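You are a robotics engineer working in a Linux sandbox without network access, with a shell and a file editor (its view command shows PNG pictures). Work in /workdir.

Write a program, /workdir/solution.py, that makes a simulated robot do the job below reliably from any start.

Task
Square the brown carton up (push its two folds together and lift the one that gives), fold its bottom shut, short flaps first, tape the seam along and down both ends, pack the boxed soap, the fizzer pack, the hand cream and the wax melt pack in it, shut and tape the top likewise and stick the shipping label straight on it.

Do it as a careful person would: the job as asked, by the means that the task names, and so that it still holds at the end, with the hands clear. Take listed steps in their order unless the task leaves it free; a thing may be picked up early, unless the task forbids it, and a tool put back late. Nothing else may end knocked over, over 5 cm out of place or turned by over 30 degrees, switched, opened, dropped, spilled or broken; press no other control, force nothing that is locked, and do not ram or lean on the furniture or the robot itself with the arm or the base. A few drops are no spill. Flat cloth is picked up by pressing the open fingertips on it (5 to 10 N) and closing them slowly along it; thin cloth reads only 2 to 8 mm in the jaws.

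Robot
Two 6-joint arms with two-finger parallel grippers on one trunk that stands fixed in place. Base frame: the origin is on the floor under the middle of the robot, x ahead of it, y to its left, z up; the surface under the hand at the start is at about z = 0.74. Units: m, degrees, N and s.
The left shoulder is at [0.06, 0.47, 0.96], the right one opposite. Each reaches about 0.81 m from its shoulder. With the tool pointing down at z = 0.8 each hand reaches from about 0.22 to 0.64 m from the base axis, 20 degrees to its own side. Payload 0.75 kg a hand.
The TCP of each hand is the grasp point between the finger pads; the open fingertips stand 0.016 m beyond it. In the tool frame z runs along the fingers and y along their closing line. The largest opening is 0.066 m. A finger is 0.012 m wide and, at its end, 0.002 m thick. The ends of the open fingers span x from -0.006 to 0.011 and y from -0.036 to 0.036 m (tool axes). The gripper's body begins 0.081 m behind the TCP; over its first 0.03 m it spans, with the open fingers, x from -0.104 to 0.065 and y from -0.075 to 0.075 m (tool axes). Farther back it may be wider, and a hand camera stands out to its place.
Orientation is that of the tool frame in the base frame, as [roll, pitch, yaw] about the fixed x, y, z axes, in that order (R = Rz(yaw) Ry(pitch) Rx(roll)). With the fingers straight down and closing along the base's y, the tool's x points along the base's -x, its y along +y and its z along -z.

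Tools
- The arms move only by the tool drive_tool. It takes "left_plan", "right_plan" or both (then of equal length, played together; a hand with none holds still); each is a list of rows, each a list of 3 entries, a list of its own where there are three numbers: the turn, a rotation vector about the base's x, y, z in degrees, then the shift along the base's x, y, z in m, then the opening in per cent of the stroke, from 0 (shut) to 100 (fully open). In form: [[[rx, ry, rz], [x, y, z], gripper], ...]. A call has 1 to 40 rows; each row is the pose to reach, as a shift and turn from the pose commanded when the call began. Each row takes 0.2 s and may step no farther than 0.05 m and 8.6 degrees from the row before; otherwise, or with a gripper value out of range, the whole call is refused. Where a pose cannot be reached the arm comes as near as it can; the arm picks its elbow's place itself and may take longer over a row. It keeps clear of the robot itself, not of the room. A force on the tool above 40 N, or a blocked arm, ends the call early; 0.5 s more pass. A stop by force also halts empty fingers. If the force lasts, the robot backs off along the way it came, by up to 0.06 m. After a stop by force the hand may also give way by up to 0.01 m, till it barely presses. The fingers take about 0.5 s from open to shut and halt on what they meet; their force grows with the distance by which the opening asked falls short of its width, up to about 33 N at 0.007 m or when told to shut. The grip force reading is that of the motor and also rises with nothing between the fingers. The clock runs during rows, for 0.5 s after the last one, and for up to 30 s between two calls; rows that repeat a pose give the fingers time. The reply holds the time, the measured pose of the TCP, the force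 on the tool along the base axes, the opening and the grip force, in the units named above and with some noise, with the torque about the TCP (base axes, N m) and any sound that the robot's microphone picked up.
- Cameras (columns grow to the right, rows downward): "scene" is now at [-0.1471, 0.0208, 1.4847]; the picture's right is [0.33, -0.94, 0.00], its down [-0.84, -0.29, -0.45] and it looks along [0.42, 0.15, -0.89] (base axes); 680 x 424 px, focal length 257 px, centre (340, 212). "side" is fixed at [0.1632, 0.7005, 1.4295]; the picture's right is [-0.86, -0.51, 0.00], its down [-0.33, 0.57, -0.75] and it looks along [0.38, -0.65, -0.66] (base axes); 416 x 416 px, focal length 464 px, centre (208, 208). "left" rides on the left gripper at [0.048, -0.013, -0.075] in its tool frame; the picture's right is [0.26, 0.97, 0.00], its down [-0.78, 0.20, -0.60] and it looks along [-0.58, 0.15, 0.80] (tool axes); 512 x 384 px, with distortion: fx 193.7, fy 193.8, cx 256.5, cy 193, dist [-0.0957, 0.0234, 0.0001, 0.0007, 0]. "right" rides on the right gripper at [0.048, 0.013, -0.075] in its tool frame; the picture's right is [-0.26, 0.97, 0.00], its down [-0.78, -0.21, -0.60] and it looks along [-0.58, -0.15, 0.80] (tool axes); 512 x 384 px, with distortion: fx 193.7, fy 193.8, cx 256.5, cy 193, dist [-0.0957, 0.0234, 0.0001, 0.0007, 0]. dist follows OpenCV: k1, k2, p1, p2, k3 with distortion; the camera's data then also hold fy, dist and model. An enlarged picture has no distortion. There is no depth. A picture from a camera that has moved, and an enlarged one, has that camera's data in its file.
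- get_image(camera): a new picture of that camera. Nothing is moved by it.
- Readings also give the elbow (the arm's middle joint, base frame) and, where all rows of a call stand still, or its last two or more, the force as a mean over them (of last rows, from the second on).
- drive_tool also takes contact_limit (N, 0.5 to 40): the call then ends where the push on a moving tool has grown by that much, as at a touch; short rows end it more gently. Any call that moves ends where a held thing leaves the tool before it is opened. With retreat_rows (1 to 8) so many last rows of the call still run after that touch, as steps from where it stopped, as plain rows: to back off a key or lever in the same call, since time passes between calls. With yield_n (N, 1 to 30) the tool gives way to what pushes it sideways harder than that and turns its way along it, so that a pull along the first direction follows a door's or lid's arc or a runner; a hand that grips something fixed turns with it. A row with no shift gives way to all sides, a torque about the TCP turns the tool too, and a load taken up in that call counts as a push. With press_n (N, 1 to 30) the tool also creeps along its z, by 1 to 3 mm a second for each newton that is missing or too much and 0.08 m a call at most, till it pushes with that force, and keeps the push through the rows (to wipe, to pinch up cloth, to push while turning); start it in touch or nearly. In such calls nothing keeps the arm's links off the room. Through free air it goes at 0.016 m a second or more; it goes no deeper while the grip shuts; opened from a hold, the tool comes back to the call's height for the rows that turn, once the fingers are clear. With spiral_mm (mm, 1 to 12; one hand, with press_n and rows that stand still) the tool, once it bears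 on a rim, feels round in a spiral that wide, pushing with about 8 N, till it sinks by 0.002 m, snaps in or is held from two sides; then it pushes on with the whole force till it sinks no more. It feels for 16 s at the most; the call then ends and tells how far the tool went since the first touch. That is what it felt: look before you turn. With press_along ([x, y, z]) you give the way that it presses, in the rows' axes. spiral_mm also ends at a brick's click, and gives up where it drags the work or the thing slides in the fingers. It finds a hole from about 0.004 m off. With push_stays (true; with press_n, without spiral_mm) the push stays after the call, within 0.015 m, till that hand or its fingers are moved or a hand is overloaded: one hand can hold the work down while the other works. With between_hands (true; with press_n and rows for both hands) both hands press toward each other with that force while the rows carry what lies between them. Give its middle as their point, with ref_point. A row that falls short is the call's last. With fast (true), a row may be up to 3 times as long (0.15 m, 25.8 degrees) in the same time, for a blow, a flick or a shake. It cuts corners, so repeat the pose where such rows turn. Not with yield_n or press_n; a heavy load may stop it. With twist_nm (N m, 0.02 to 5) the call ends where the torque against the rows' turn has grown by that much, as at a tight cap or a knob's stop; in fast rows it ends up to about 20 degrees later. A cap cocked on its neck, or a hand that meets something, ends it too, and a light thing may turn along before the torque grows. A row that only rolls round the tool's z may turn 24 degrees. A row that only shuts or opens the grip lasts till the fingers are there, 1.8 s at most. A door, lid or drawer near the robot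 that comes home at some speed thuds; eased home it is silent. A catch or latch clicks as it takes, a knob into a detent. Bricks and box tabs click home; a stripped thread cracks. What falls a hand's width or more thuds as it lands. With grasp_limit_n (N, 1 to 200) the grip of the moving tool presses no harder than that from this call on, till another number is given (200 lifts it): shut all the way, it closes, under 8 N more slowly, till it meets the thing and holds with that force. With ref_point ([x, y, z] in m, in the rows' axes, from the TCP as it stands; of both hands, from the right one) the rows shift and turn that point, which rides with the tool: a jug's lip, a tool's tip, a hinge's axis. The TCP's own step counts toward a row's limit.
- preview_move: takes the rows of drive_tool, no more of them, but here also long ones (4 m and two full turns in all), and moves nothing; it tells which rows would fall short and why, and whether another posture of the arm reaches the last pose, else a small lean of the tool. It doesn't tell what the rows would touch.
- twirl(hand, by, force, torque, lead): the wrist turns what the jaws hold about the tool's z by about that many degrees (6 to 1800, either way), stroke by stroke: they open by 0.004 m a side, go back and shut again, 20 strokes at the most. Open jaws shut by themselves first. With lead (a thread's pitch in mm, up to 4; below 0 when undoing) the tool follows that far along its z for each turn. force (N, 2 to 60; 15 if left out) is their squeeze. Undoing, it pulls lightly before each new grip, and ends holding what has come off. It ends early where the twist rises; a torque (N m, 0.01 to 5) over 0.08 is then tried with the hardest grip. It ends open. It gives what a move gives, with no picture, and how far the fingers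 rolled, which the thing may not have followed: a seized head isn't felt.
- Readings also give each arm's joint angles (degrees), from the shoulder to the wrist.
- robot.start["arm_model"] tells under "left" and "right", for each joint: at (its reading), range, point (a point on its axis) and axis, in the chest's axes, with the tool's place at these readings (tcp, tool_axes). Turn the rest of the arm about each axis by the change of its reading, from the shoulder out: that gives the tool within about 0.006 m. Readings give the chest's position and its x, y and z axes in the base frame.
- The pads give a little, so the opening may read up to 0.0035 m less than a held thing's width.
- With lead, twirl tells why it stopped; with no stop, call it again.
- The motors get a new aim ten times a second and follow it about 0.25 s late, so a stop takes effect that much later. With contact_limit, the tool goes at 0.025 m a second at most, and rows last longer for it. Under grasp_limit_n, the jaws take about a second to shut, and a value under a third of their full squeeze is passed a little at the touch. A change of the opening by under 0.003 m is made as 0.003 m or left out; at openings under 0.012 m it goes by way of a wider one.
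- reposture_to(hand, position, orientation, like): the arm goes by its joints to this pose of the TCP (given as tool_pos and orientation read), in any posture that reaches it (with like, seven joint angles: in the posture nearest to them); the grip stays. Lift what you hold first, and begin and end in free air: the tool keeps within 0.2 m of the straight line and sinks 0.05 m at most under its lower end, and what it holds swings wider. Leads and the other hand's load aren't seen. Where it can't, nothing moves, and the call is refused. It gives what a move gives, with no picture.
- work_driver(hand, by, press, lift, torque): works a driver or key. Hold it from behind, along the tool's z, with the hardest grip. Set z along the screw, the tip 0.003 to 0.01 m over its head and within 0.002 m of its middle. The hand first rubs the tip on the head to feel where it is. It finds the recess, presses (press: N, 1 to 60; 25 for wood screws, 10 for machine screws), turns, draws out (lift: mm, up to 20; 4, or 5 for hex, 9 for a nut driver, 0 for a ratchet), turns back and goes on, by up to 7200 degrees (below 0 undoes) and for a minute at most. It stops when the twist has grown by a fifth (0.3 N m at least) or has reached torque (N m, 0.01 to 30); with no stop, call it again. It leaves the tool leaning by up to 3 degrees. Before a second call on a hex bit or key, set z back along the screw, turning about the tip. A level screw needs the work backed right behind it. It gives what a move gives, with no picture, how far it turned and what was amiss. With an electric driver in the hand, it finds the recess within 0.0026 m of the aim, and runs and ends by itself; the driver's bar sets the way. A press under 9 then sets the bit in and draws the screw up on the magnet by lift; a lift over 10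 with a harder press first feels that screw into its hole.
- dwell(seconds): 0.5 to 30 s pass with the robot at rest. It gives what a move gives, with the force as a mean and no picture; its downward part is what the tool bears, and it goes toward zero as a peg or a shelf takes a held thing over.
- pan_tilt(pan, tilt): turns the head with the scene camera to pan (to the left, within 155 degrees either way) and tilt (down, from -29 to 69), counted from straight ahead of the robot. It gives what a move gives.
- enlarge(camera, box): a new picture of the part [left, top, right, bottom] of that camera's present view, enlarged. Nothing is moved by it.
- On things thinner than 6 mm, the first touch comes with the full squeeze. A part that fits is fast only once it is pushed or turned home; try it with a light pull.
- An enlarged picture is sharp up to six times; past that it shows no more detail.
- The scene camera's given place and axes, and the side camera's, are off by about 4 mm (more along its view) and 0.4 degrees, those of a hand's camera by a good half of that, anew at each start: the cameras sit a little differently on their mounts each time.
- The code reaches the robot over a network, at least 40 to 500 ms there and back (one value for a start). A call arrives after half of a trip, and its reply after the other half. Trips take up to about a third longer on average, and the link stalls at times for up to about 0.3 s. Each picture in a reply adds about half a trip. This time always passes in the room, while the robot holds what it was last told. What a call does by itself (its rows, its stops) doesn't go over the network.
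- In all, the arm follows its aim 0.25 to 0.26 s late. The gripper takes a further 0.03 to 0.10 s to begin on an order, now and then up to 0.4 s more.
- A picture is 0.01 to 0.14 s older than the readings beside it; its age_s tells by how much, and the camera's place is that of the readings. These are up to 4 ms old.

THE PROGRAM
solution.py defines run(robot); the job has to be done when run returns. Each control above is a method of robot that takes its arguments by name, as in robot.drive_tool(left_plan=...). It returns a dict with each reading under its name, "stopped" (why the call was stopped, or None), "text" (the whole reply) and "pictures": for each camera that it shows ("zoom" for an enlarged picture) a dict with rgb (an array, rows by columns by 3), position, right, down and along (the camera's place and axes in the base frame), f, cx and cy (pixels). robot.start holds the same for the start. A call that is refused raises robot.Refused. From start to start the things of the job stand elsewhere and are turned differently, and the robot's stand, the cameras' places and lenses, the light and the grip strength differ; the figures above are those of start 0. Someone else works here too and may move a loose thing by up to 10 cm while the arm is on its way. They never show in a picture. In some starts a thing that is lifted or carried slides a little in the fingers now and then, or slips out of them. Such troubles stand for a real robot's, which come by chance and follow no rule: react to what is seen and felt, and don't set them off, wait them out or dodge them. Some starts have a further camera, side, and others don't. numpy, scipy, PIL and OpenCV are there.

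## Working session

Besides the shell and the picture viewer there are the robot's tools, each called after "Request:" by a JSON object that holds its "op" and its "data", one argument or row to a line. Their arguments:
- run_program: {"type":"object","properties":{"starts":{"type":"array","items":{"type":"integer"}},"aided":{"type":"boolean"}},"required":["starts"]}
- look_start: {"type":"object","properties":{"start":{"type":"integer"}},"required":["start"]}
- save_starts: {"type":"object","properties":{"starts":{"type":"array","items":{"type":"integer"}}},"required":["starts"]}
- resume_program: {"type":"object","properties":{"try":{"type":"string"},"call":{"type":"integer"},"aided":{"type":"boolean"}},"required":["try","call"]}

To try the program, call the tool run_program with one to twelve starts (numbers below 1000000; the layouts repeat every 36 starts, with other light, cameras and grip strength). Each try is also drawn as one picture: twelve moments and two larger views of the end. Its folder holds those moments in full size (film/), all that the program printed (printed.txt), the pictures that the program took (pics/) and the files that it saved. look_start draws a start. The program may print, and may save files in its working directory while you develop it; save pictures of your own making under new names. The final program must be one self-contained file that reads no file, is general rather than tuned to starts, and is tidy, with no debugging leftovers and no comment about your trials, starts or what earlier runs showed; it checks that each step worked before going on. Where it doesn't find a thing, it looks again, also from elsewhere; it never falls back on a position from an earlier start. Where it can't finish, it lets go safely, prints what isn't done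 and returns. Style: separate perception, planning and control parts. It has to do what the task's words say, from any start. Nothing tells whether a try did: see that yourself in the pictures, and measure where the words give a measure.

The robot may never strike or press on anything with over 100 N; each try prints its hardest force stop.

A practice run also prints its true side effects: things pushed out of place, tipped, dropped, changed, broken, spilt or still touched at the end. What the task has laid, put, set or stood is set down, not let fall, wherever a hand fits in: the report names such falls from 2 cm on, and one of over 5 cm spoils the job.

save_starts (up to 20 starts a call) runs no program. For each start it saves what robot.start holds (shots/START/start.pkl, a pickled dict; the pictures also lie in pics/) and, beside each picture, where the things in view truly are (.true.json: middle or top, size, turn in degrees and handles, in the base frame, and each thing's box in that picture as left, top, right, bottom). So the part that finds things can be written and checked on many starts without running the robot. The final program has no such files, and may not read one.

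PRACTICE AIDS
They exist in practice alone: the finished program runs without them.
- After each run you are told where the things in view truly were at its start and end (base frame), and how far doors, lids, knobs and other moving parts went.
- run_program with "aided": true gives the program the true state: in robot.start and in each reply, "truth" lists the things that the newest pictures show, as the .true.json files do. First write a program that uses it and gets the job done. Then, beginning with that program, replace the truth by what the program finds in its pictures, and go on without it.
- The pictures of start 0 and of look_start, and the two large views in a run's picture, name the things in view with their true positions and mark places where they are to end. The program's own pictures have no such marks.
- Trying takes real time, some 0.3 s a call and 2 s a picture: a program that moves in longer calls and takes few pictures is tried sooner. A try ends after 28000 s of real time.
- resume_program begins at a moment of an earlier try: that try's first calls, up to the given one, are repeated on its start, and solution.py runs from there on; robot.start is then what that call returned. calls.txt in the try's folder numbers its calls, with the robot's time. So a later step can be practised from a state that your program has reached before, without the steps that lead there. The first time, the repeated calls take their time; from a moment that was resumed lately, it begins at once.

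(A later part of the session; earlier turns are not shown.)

```bash
cd /workdir && cat src/fitting.py src/finding.py; cat dev/h.py; cat solution.py
```

```text
from vision import *
from things import *

# ======================================================================
# Perception: fitting the shapes of things to pictures
# ======================================================================

COLOURS = {  # a hue as seen from that of the bench: its direction, the tolerance of that, its least and greatest distance
    "boxed soap": (-94, 14, 0.35, 3), "fizzer pack": (139, 15, 0.55, 3), "hand cream": (50, 15, 0.4, 3),
    "wax melt pack": (82, 16, 0.5, 3), "red": (7, 19, 0.45, 3), "tape": (-65, 16, 0.17, 3), "white": (127, 24, 0.22, 0.56)}
FAINT = 0.012  # slope of the logarithm of brightness below which an edge fades out


def shades(rgb):
    """Logarithms of red and of blue against green, and of green."""
    level = np.log(np.asarray(rgb, np.float32) + 8)
    return np.concatenate([level[..., ::2] - level[..., 1:2], level[..., 1:2]], -1)


def bench_shade(views):
    """The shade of the bench top, which tells a camera's colour cast and exposure."""
    x, y = np.meshgrid(np.linspace(0.3, 0.65, 40), np.linspace(-0.15, 0.3, 40))
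    points = np.dstack([x, y, np.full_like(x, TABLE)])
    colours = np.vstack([view.sample(points)[view.inside(view.project(points))] for view in views])
    return np.median(shades(colours[colours.max(1) > 60]), 0)


def blurred(image, sigma):
    return cv2.GaussianBlur(image, (0, 0), sigma) if sigma > 0.4 else image


class Sight:
    """What a picture shows of edges and colours; screens are the blocks of the arms in front of its camera."""

    def __init__(self, view, cast, screens=()):
        self.view, self.screens, self.cache = view, list(screens), {}
        smooth = blurred(view.rgb.astype(np.float32), 0.7)
        shade = shades(smooth) - cast
        hue = shade[..., :2] @ [1, 1j]
        self.hue, self.tint, self.light = np.degrees(np.angle(hue)), np.abs(hue), shade[..., 2]
        self.clear = np.ones(smooth.shape[:2], np.float32)
        if view.camera in HANDS:
            dark = cv2.morphologyEx((view.rgb.max(2) < 60).astype(np.uint8), cv2.MORPH_OPEN, np.ones((9, 9)))
            self.clear -= cv2.dilate(dark, np.ones((7, 7)))
        gx, gy = (cv2.Scharr(np.log(smooth + 20), -1, *order, scale=1 / 32) for order in ((1, 0), (0, 1)))
        xx, yy, xy = (gx * gx).mean(2), (gy * gy).mean(2), (gx * gy).mean(2)
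        self.slopes = np.dstack([xx - yy, 2 * xy]) * (self.clear / (2 * blurred(xx + yy, 2.0) + FAINT ** 2))[..., None]

    def field(self, colour, blur):
        """A colour's mask, or without a colour the edges as vectors of twice their angle, blurred by some pixels."""
        sigma = 2 ** (np.round(2 * np.log2(max(blur, 0.3))) / 2)
        if (colour, sigma) not in self.cache:
            if colour is None:
                image = (blurred(self.slopes, sigma) - blurred(self.slopes, 3 * sigma + 6)) * np.hypot(1, sigma / 1.5)
            else:
                direction, tolerance, least, most = COLOURS[colour]
                mask = (np.abs(wrap(self.hue - direction)) < tolerance) & (self.tint > least) & (self.tint < most)
                if colour == "white":
                    mask &= self.light > 0.05
                image = blurred(mask * self.clear, sigma)
            self.cache[colour, sigma] = image.astype(np.float32)
        return self.cache[colour, sigma]

    def shown(self, points, blocks):
        """Which points are in the picture and hidden by none of the blocks."""
        pixels = self.view.project(points)
        shown = self.view.inside(pixels, 2)
        shown[shown] = self.clear[tuple(pixels[shown].astype(int).T[::-1])] > 0
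        for block in blocks + self.screens:
            shown[shown] = ~block.hides(points[shown], self.view.place)
        return shown

    def read(self, colour, points, shifts, blur):
        """A field's values at the points, for each of the shifts; the blur is in metres."""
        own = ((points - self.view.place) @ self.view.axes).astype(np.float32)
        moves = (shifts @ self.view.axes).astype(np.float32)
        column, row = self.view.pixels_of(*(own[:, k] + moves[:, k, None] for k in range(3)))
        image = self.field(colour, blur * self.view.focal[0] / np.linalg.norm(own, axis=1).mean())
        return cv2.remap(image, column - 0.5, row - 0.5, cv2.INTER_LINEAR)


class Match:
    """How well some sights show a thing, near a given pose."""

    def __init__(self, sights, thing, others=(), spacing=0.005):
        blocks = thing.blocks()
        hiding = blocks + list(others)
        points, directions = (np.vstack(k) for k in zip(*[block.edges(spacing) for block in blocks]))
        self.centre, self.lines, self.patches = thing.place, [], []
        self.radius = np.linalg.norm(points - thing.place, axis=1).max()
        for sight in sights:
            shown = sight.shown(points, hiding)
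            if shown.any():
                self.lines.append((sight, points[shown], directions[shown]))
            for block in blocks:
                if block.colour:
                    self.patches += self.colour_samples(sight, block, hiding, 1.5 * spacing)
        self.count = sum(len(line[1]) for line in self.lines)

    @staticmethod
    def colour_samples(sight, block, hiding, spacing):
        """Points that should show a block's colour (1), and points just outside its outline that should not (-1)."""
        eye, skin, halo = sight.view.place, block.skin(spacing), block.grown(0.005).edges(spacing)[0]
        halo = halo[~block.grown(0.002).hides(2 * halo - eye, eye)]
        samples = [(sight, points[sight.shown(points, hiding)], block.colour, sign) for points, sign in ((skin, 1), (halo, -1))]
        return [sample for sample in samples if len(sample[1])]

    def turned(self, points, G):
        return self.centre + (points - self.centre) @ G.T

    def edge_support(self, shifts=np.zeros((1, 3)), G=np.eye(3), blur=0.001):
        total = np.zeros(len(shifts))
        for sight, points, directions in self.lines:
            points = self.turned(points, G)
            run = (sight.view.project(points + 0.001 * directions @ G.T) - sight.view.project(points)) @ [1, 1j]
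            across = -(run / np.maximum(np.abs(run), 1e-9)) ** 2
            slopes = sight.read(None, points, shifts, blur)
            total += slopes.reshape(len(shifts), -1) @ np.column_stack([across.real, across.imag]).astype(np.float32).ravel()
        return total / max(self.count, 1)

    def colour_support(self, shifts=np.zeros((1, 3)), G=np.eye(3), blur=0.001):
        support = np.zeros(len(shifts))
        for sight, points, colour, sign in self.patches:
            count = sum(len(patch[1]) for patch in self.patches if patch[3] == sign)
            support += sign * sight.read(colour, self.turned(points, G), shifts, blur).sum(1) / count
        return support

    def support(self, *pose):
        return self.edge_support(*pose) + 0.5 * self.colour_support(*pose)


def grid(reach, step):
    return np.arange(-round(reach / step), round(reach / step) + 1) * step


def best_poses(match, plane, reach, swing, step, keep=1):
    """The shifts and turns in a plane (axes) that fit best, out of a grid with that step."""
    shifts = np.stack(np.meshgrid(grid(reach, step), grid(reach, step)), -1).reshape(-1, 2) @ plane[:, :2].T
    angles = grid(swing, np.degrees(1.3 * step / match.radius))
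    scores = np.array([match.support(shifts, turn(plane[:, 2], angle), 0.7 * step) for angle in angles])
    poses = []
    for _ in range(keep):
        i, j = np.unravel_index(scores.argmax(), scores.shape)
        poses.append((shifts[j], angles[i]))
        scores[max(i - 3, 0):i + 4, np.linalg.norm(shifts - shifts[j], axis=1) < 3.5 * step] = -np.inf
    return poses


def refine(sights, thing, others=(), plane=np.eye(3), step=0.002):
    """The pose near the given one that fits best, with its support."""
    while step > 0.0002:
        match = Match(sights, thing, others)
        (shift, angle), = best_poses(match, plane, 3 * step, np.degrees(3.9 * step / match.radius), step)
        thing, step = thing.shifted(shift, angle, plane[:, 2]), step / 2.5
    return thing, float(Match(sights, thing, others).support()[0])


def search(sights, thing, reach, swing, others=(), plane=np.eye(3), keep=3):
    """The pose within a reach (m) and a swing (degrees) of the given one that fits best, with its support."""
    step = float(np.clip(reach / 12, 0.002, 0.005))
    poses = best_poses(Match(sights, thing, others, spacing=0.012), plane, reach, swing, step, keep) + [(0 * Z, 0)]
    return max((refine(sights, thing.shifted(shift, angle, plane[:, 2]), others, plane, 0.6 * step) for shift, angle in poses),
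               key=lambda fit: fit[1])


def blobs(sight, colour, height, least):
    """Where patches of a colour, larger than an area, lie if they are at that height; the largest first."""
    count, _, stats, middles = cv2.connectedComponentsWithStats((sight.field(colour, 2) > 0.5).astype(np.uint8))
    places = sight.view.on_plane(middles[1:], height * Z)
    areas = stats[1:, cv2.CC_STAT_AREA] * (np.linalg.norm(places - sight.view.place, axis=1) / sight.view.focal[0]) ** 2
    return [places[i] for i in np.argsort(-areas) if areas[i] > least]
from fitting import *

# ======================================================================
# Perception: finding the things of the job
# ======================================================================

CARTON_SEEN, THING_SEEN = 0.12, 0.55  # the least support for a fit
PACK_ATTITUDES = [np.eye(3), turn(X, 90), turn(Y, 90)]


def best_fit(fits, least):
    """The thing of the fit (thing, support) with the most support, or None if that is too little."""
    thing, support = max(fits, key=lambda fit: fit[1], default=(None, 0))
    return thing if support >= least else None


def find_flat_carton(sights, others):
    return best_fit([search(sights, lying_carton((0.37, 0.05), 90, 2), 0.2, 40, others, keep=6)], CARTON_SEEN)


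def find_carton(sights, others, guesses):
    """The carton, in one of the guessed states and not far from the guessed place."""
    fits = [search(sights, guess, reach, swing, others) for guess in guesses for reach, swing in ((0.015, 6), (0.12, 24))]
    return best_fit(fits, CARTON_SEEN)


def find_gun(sights, others):
    hubs = blobs(sights[0], "red", GUN_HEIGHT + 0.026, 0.0008)[:4]
    return best_fit([search(sights, gun(hub - 0.026 * Z, np.eye(3)), 0.02, 180, others, keep=1) for hub in hubs], THING_SEEN)


def find_label(sights, others):
    spots = blobs(sights[0], "white", FEEDER_TOP, 0.002)[:4]
    return best_fit([search(sights, label(spot, np.eye(3)), 0.035, 90, others, keep=2) for spot in spots], THING_SEEN)


def find_pack(name, sights, others, floor_at, attitudes=PACK_ATTITUDES[:1]):
    """A pack that rests, in one of the attitudes, at the height floor_at(place)."""
    fits = []
    for axes in attitudes:
        height = np.abs(axes[2]) @ PACKS[name]
        for spot in blobs(sights[0], name, TABLE + BOARD / 2 + 0.7 * height, 0.0005)[:3]:
            fits.append(search(sights, pack(name, np.r_[spot[:2], floor_at(spot) + height / 2], axes), 0.016, 90, others, keep=1))
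    return best_fit(fits, THING_SEEN)


def find_bench_edge(sight):
    """How far ahead the bench top begins, or at least is seen to."""
    x, y = np.meshgrid(np.arange(0.15, 0.33, 0.002), np.linspace(-0.1, 0.25, 30))
    level = np.median(sight.view.sample(np.dstack([x, y, np.full_like(x, TABLE)]))[..., 0], 0)
    return float(x[0, level < 0.7 * np.median(level[-15:])].max(initial=0.15))


def fit_angle(sights, make, angles, others):
    """The angle for which the thing make(angle) fits best."""
    def score(angle, blur):
        match = Match(sights, make(angle), others)
        return (match.edge_support(blur=blur)[0] - CARTON_SEEN) * match.count

    rough = max(angles, key=lambda angle: score(angle, 0.002))
    return float(max(rough + np.arange(-2, 2.1, 1.0), key=lambda angle: score(angle, 0.001)))


def fit_shear(sights, carton, others, angles):
    return carton.changed(shear=fit_angle(sights, carton.changed, angles, others))


def fit_flaps(sights, carton, others, walls, angles):
    """The carton with the upper flaps of a pair of walls as the sights show them: both at one angle, then each near that."""
    def with_flaps(chosen, angle):
        flaps = carton.flaps.copy()
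        flaps[1, list(chosen)] = angle
        return carton.changed(flaps=flaps)

    common = fit_angle(sights, lambda angle: with_flaps(walls, angle), angles, others)
    carton = with_flaps(walls, common)
    for wall in walls:
        carton = with_flaps([wall], fit_angle(sights, lambda angle: with_flaps([wall], angle), common + grid(21, 3), others))
    return carton


def tape_cover(sights, carton, others):
    """How much of the near wall's, the top's and the far wall's stretch of the seam shows tape; nan where unseen."""
    top, end = LONG_HINGE + CARD / 2 + 0.001, LENGTH / 2 + CARD + 0.001
    down, along = top - np.linspace(0.008, 0.034, 14), np.linspace(-0.105, 0.105, 43)
    cover = []
    for x, z in ((-end, down), (along, top), (end, down)):
        points = carton.place + np.vstack([np.column_stack(np.broadcast_arrays(x, y, z)) for y in (-0.008, 0.008)]) @ carton.axes.T
        shown = np.array([sight.shown(points, carton.blocks() + others) for sight in sights])
        taped = np.array([sight.read("tape", points, np.zeros((1, 3)), 0.001)[0] > 0.5 for sight in sights])
        cover.append((shown & taped).any(0).sum() / shown.any(0).sum() if shown.any(0).sum() > 8 else np.nan)
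    return np.array(cover)
"""dev harness: counts calls, keeps the truth, saves the job between steps"""
import sys,os,pickle,io,time,json
sys.path.insert(0,'/workdir/src'); sys.path.insert(0,'/workdir/dev')
import numpy as np
np.set_printoptions(precision=3, suppress=True, linewidth=200)
import worker,finding,fitting,planning
from worker import *
class Tap:
    def __init__(s,robot,n=0): s.r=robot; s.n=n; s.start=robot.start; s.Refused=robot.Refused; s.truth={}; s.fresh={}; s.note(robot.start); s.log=open('dev.log','a')
    def note(s,r):
        s.fresh={t['name']:t for t in r.get('truth') or []}; s.truth.update(s.fresh)
    def say(s,*a): print(f'[{s.n}]',*a,file=s.log,flush=True)
    def __getattr__(s,k):
        if k.startswith('__'): raise AttributeError(k)
        def f(**kw):
            s.n+=1; r=getattr(s.r,k)(**kw); s.note(r)
            if k not in('enlarge','get_image'):
                odd=[l[:140] for l in r['text'].split('\n') if l and not l.startswith(('clock','left_','right_','chest','head','left joints','right joints','stops so far'))]
                if odd: s.say(k,odd)
            return r
        return f
class P(pickle.Pickler):
    def persistent_id(s,o): return 'robot' if isinstance(o,Tap) else None
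def save(job,name):
    with open(name+'.pkl','wb') as f: P(f).dump((job,job.robot.n))
    job.robot.say('SAVED',name)
def load(path,tap):
    u=pickle.Unpickler(open(path,'rb')); u.persistent_load=lambda _:tap; job,n=u.load()
    if tap is not None:
        tap.n=n
        if 'left_tool_pos' in tap.start: job.arms.reply=tap.start
    return job
def fmt(t): return f'({t.place[0]:.3f},{t.place[1]:.3f},{t.place[2]:.3f} y{t.yaw:.1f})'+(f' sh{t.shear:.0f} fl{t.flaps[1].round().astype(int).tolist()}' if isinstance(t,Carton) else '') if isinstance(t,Thing) else str(t)
def true_state(tap,name):
    T=tap.fresh
    if name=='carton':
        o=[f"{T['brown carton']['centre']} y{T['brown carton']['yaw']} t{T['brown carton']['tilt']}"] if 'brown carton' in T else []
        return ' '.join(o+sorted(''.join(w[:1] if i else w[:2] for i,w in enumerate(n.split()[2:]))+f"={t['now']:.0f}" for n,t in T.items() if 'now' in t and abs(t['now'])>.5 and 'back wall' not in n))
    t=T.get({'gun':'red tape gun','label':'shipping label'}.get(name,name))
    if not t: return ''
    c=np.array(t['centre'])+(rot_z(t['yaw'])@np.array([.037,.009,0]) if name=='gun' else 0)
    return f"{c} y{t['yaw']} t{t['tilt']}"
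def instrument(tap):
    bf=finding.best_fit
    def best_fit(fits,least):
        r=bf(fits,least); tap.say('  fit',np.round(sorted([f[1] for f in fits])[::-1][:3],2),fmt(r)); return r
    ch=worker.checked
    def checked(plan,what,*a):
        o=plan[0]; tap.say('  plan',what,round(plan[1]*1000),fmt(o) if isinstance(o,Thing) else ''); return ch(plan,what,*a)
    pt=planning.plan_transit
    def plan_transit(hand,*a):
        r=pt(hand,*a)
        if r[1]<0 or len(r[0])>1: tap.say('  transit',hand,len(r[0]),round(r[1]*1000))
        return r
    for m in list(sys.modules.values()):
        if getattr(m,'__file__','') and '/workdir/src' in str(m.__file__):
            for k,v in(('best_fit',best_fit),('checked',checked),('plan_transit',plan_transit)):
                if hasattr(m,k): setattr(m,k,v)
    pl=Arms.play; trace=open('trace.log','a')
    def play(s,paths,*a,**k):
        r=pl(s,paths,*a,**k); mm=lambda v:str((np.array(v)*1000).round(1).tolist()).replace(' ','')
        print(f'[{tap.n}]',*[f"{h[0].upper()} p{mm(s.pose(h)[0])} lag{mm(s.aimed(h)[0]-s.pose(h)[0])} push{s.push[h].round().astype(int).tolist()} F{s.force(h).round().astype(int).tolist()} w{s.width(h)*1000:.0f}".replace(', ',',') for h in paths],'|',true_state(tap,'carton'),file=trace,flush=True); return r
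    Arms.play=play
    si=Worker.sight; os.makedirs('sg',exist_ok=True)
    def sight(s,view):
        r=si(s,view); v=copy.copy(view); v.rgb=cv2.imencode('.png',view.rgb)[1]
        pickle.dump((v,s.cast[view.camera],r.screens,dict(s.things),dict(s.held),{h:s.arms.pose(h) for h in HANDS},dict(tap.truth),list(tap.fresh)),open(f'sg/{tap.n}.pkl','wb')); return r
    Worker.sight=sight
    tr=Worker.track
    def track(s,name,*h):
        r=tr(s,name,*h); tap.say(' track',name,f'{r*1000:.0f}',fmt(s.things[name]),'| true',true_state(tap,name)); return r
    Worker.track=track
    sk=Worker.seek
    def seek(s,name,*a):
        r=sk(s,name,*a); tap.say(' seek',name,fmt(r),'| true',true_state(tap,name)); return r
    Worker.seek=seek
import traceback
def drive(robot,folder=None,first=0,last=99):
    """run steps first..last-1; with folder, resume from its state after step first-1"""
    import job as J
    tap=Tap(robot); instrument(tap)
    job=load(f'/workdir/runs/{folder}/s{first}.pkl',tap) if folder else J.Job(tap)
    if folder:
        for k,v in vars(J.Job(tap)).items() if 0 else dict(attempt=0).items(): vars(job).setdefault(k,v)
    if folder and 'left_tool_pos' not in tap.start: job.wait(.5)
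    for i,(name,step) in list(enumerate(job.steps()))[first:last]:
        tap.say('==',i,name)
        try: step()
        except Exception as e:
            print('FAILED',i,name,repr(e),'call',tap.n); tap.say('FAILED',traceback.format_exc(limit=-3)); save(job,'failed'); return
        save(job,f's{i+1}')
    print('done',tap.n)
import sys; sys.path.insert(0,'/workdir/dev')
from h import *
def run(robot): drive(robot,*('078_start4', 14, 99))
```

```bash
cd /workdir && cat src/vision.py; cat dev/p
```

```text
from control import *
import cv2
from scipy import sparse
from scipy.sparse.linalg import spsolve

# ======================================================================
# Perception: cameras and their calibration
# ======================================================================


class View:
    """A picture with the place, axes (right, down, along) and lens of its camera."""

    def __init__(self, camera, picture):
        self.camera = camera
        self.rgb = np.asarray(picture["rgb"])
        self.place = np.array(picture["position"], float)
        self.axes = Rotation.from_matrix(np.column_stack([picture[k] for k in ("right", "down", "along")])).as_matrix()
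        self.told = self.place, self.axes
        self.joints = None
        self.focal = np.array([picture["f"], picture.get("fy", picture["f"])])
        self.middle = np.array([picture["cx"], picture["cy"]])
        self.dist = np.array(picture.get("dist", np.zeros(5)), float)
        self.size = np.array(self.rgb.shape[1::-1])

    def pixels_of(self, x, y, depth):
        """Column and row of points that are given in the camera's axes."""
        depth = np.maximum(depth, 1e-3)
        x, y = x / depth, y / depth
        if self.dist.any():
            k1, k2, p1, p2, k3 = self.dist.tolist()
            r = np.minimum(x * x + y * y, 9)
            s = 1 + r * (k1 + r * (k2 + r * k3))
            x, y = x * s + 2 * p1 * x * y + p2 * (r + 2 * x * x), y * s + p1 * (r + 2 * y * y) + 2 * p2 * x * y
        return float(self.middle[0]) + float(self.focal[0]) * x, float(self.middle[1]) + float(self.focal[1]) * y

    def project(self, points):
        return np.stack(self.pixels_of(*np.moveaxis((np.asarray(points, float) - self.place) @ self.axes, -1, 0)), -1)

    def own_rays(self, pixels):
        """Unit rays through pixels, in the camera's axes."""
        flat = ((np.asarray(pixels, float) - self.middle) / self.focal).reshape(-1, 1, 2)
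        if self.dist.any():
            flat = cv2.undistortPointsIter(flat, np.eye(3), self.dist, None, None, (cv2.TERM_CRITERIA_COUNT, 20, 0))
        rays = np.column_stack([flat[:, 0], np.ones(len(flat))])
        return (rays / np.linalg.norm(rays, axis=1, keepdims=True)).reshape(np.shape(pixels)[:-1] + (3,))

    def on_plane(self, pixels, point, normal=Z):
        rays = self.own_rays(pixels) @ self.axes.T
        return self.place + rays * ((point - self.place) @ normal / (rays @ normal))[..., None]

    def inside(self, pixels, margin=1):
        return ((pixels > margin) & (pixels < self.size - margin)).all(-1)

    def sample(self, points, image=None):
        """Colours (or values of an image of the picture's size) where a grid of points shows."""
        uv = (self.project(points) - 0.5).astype(np.float32)
        return cv2.remap(self.rgb if image is None else image, uv[..., 0], uv[..., 1], cv2.INTER_LINEAR,
                         borderMode=cv2.BORDER_REPLICATE)


class Cameras:
    """Takes pictures and puts their cameras where they truly are."""

    def __init__(self, robot, arms):
        self.robot, self.arms = robot, arms
        self.error = {camera: np.zeros(6) for camera in HANDS + ("scene",)}  # shift (m) and turn (degrees)
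        self.mount, self.whole = {}, None
        for h in HANDS:
            p, R = arms.read_pose(h)
            view = View(h, robot.start["pictures"][h])
            self.mount[h] = R.T @ (view.place - p), R.T @ view.axes

    def locate(self, view):
        error = self.error[view.camera]
        if view.camera in HANDS:
            p, R = forward(view.camera, view.joints + self.arms.zero[view.camera])
            offset, axes = self.mount[view.camera]
            view.place, view.axes = p + R @ (offset + error[:3]), R @ turn(error[3:]) @ axes
        else:
            view.place, view.axes = view.told[0] + error[:3], turn(error[3:]) @ view.told[1]
        return view

    def take(self, camera, box=None):
        if box is None:
            view = View(camera, self.robot.get_image(camera=camera)["pictures"][camera])
        else:
            view = View(camera, self.robot.enlarge(camera=camera, box=[int(round(b)) for b in box])["pictures"]["zoom"])
        if camera in HANDS:
            offset, axes = self.mount[camera]
            R = view.axes @ axes.T
            view.joints = nearest_posture(camera, view.place - R @ offset, R, self.arms.read_joints(camera))
        elif box is None:
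            self.whole = view
        return self.locate(view)

    def close_up(self, point, width):
        """The scene camera's enlarged picture of a patch that wide round a point."""
        whole = self.locate(self.whole)
        half = min(0.5, whole.focal[0] * width / norm(point - whole.place) / whole.size[0] / 2) * whole.size
        middle = np.clip(whole.project(point), half, whole.size - half)
        return self.take("scene", np.r_[middle - half, middle + half])


def features(view):
    """Rays and descriptors of the picture's distinct spots, leaving out the robot's dark hands."""
    dark = cv2.morphologyEx((view.rgb.max(2) < 70).astype(np.uint8), cv2.MORPH_OPEN, np.ones((7, 7)))
    mask = 1 - cv2.dilate(dark, np.ones((11, 11))) if view.camera in HANDS else None
    grey = cv2.cvtColor(view.rgb, cv2.COLOR_RGB2GRAY)
    spots, marks = cv2.SIFT_create(1200, contrastThreshold=0.02).detectAndCompute(grey, mask)
    if len(spots) < 2:
        return np.zeros((0, 3)), np.zeros((0, 128))
    return view.own_rays(np.array([s.pt for s in spots]) + 0.25), np.sqrt(marks / marks.sum(1, keepdims=True))


def matches(first, second):
    """Pairs of rays, of two pictures, that show the same spot."""
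    if min(len(first[0]), len(second[0])) < 10:
        return []
    distance = np.sqrt(np.maximum(2 - 2 * first[1] @ second[1].T, 0))
    best, two = distance.argmin(1), np.partition(distance, 1, axis=1)
    good = (two[:, 0] < 0.75 * two[:, 1]) & (distance.argmin(0)[best] == np.arange(len(best)))
    a, b = first[0][good], second[0][best[good]]
    if len(a) < 10:
        return []
    _, kept = cv2.findEssentialMat(a[:, :2] / a[:, 2:], b[:, :2] / b[:, 2:], np.eye(3), cv2.RANSAC, 0.999, 0.005)
    if kept is None or kept.sum() < 10:
        return []
    return list(zip(a[kept.ravel() > 0], b[kept.ravel() > 0]))


def tracks(views):
    """Spots seen in three pictures or more: picture, spot and ray of each sighting, and the spots' places."""
    found, parent = [features(view) for view in views], {}

    def root(key):
        while parent.setdefault(key, key) != key:
            key = parent[key]
        return key

    for j, view in enumerate(views):
        for i in range(j):
            if view.camera in HANDS or views[i].camera in HANDS:
                for a, b in matches(found[i], found[j]):
                    parent[root((i, *a))] = root((j, *b))
    groups = {}
    for key in list(parent):
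        groups.setdefault(root(key), []).append(key)
    sightings, places = [], []
    for group in groups.values():
        if len(group) < 3 or len({key[0] for key in group}) < len(group):
            continue
        origins = np.array([views[key[0]].place for key in group])
        rays = np.array([views[key[0]].axes @ key[1:] for key in group])
        across = np.eye(3) - rays[:, :, None] * rays[:, None, :]
        if np.linalg.eigvalsh(across.sum(0))[0] < 0.02:
            continue
        place = np.linalg.solve(across.sum(0), np.einsum("nij,nj->i", across, origins))
        if all(unit(place - o) @ ray > cosd(9) for o, ray in zip(origins, rays)):
            sightings += [(key[0], len(places), *key[1:]) for key in group]
            places.append(place)
    table = np.array(sightings).reshape(-1, 5)
    return table[:, 0].astype(int), table[:, 1].astype(int), table[:, 2:], np.array(places)


def calibrate(cameras, views):
    """Bundle adjustment for the joints' zeros and the cameras' mounts; gives the good sightings of each view."""
    seen_in, spot, own_rays, places = tracks(views)
    if len(places) < 20:
        return np.zeros(len(views), int)
    first = {"left": 0, "right": 12, "scene": 24}
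    spread = np.r_[np.tile([1.0, 1.0, 1.0, 2.5, 2.5, 2.5] + [0.003] * 3 + [0.3] * 3, 2), [0.005] * 3, [0.5] * 3,
                   np.concatenate([np.repeat([0.001, 0.18] if v.camera in HANDS else [2e-5, 0.005], 3) for v in views])]
    values, count, scale = np.zeros(len(spread)), len(spot), np.repeat([1, np.pi / 180], 3)
    for step in range(25):
        for h in HANDS:
            cameras.arms.zero[h], cameras.error[h] = values[first[h]:first[h] + 12].reshape(2, 6).copy()
        cameras.error["scene"] = values[24:30].copy()
        effect = np.zeros((len(views), 6, len(values)))
        for i, view in enumerate(views):
            cameras.locate(view)
            k, own = first[view.camera], 30 + 6 * i
            view.place, view.axes = view.place + values[own:own + 3], turn(values[own + 3:own + 6]) @ view.axes
            effect[i, :, own:own + 6] = np.diag(scale)
            if view.camera in HANDS:
                q = view.joints + cameras.arms.zero[view.camera]
                effect[i, :, k:k + 6] = np.radians(jacobian(view.camera, q, view.place))
                effect[i, :, k + 6:k + 12] = np.kron(np.eye(2), forward(view.camera, q)[1]) * scale
            else:
                effect[i, :, k:k + 6] = np.diag(scale)
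        rays = np.einsum("nij,nj->ni", np.array([v.axes for v in views])[seen_in], own_rays)
        towards = places[spot] - np.array([v.place for v in views])[seen_in]
        far = np.linalg.norm(towards, axis=1, keepdims=True)
        towards /= far
        miss = np.linalg.norm(towards - rays, axis=1)
        weight = 1 / np.hypot(1, miss / max(0.003, 0.05 * 0.7 ** step)) / 0.002
        across = (np.eye(3) - towards[:, :, None] * towards[:, None, :]) / far[:, :, None]
        blocks = np.concatenate([-across, np.cross(np.eye(3), rays[:, None, :]), across], 2) * weight[:, None, None]
        columns = np.hstack([seen_in[:, None] * 6 + np.arange(6), 6 * len(views) + spot[:, None] * 3 + np.arange(3)])
        slope = sparse.csr_matrix((blocks.ravel(), (np.repeat(np.arange(3 * count), 9), np.repeat(columns, 3, 0).ravel())))
        slope = slope @ sparse.block_diag([sparse.csr_matrix(effect.reshape(-1, len(values))), sparse.eye(places.size)])
        prior = np.r_[spread ** -2, np.ones(places.size)]
        pull = slope.T @ ((towards - rays) * weight[:, None]).ravel() + prior * np.r_[values, np.zeros(places.size)]
        change = spsolve((slope.T @ slope + sparse.diags(prior)).tocsc(), -pull)
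        values, places = values + change[:len(values)], places + change[len(values):].reshape(-1, 3)
    return np.bincount(seen_in[miss < 0.006], minlength=len(views))
#!/bin/bash
# run stdin as python with dev helpers
rm -f /tmp/a.png
( echo "import sys; sys.path[:0]=['/workdir/dev']; from v import *; from ed import sub,between as betw,stub,note"; cat ) | python -
```

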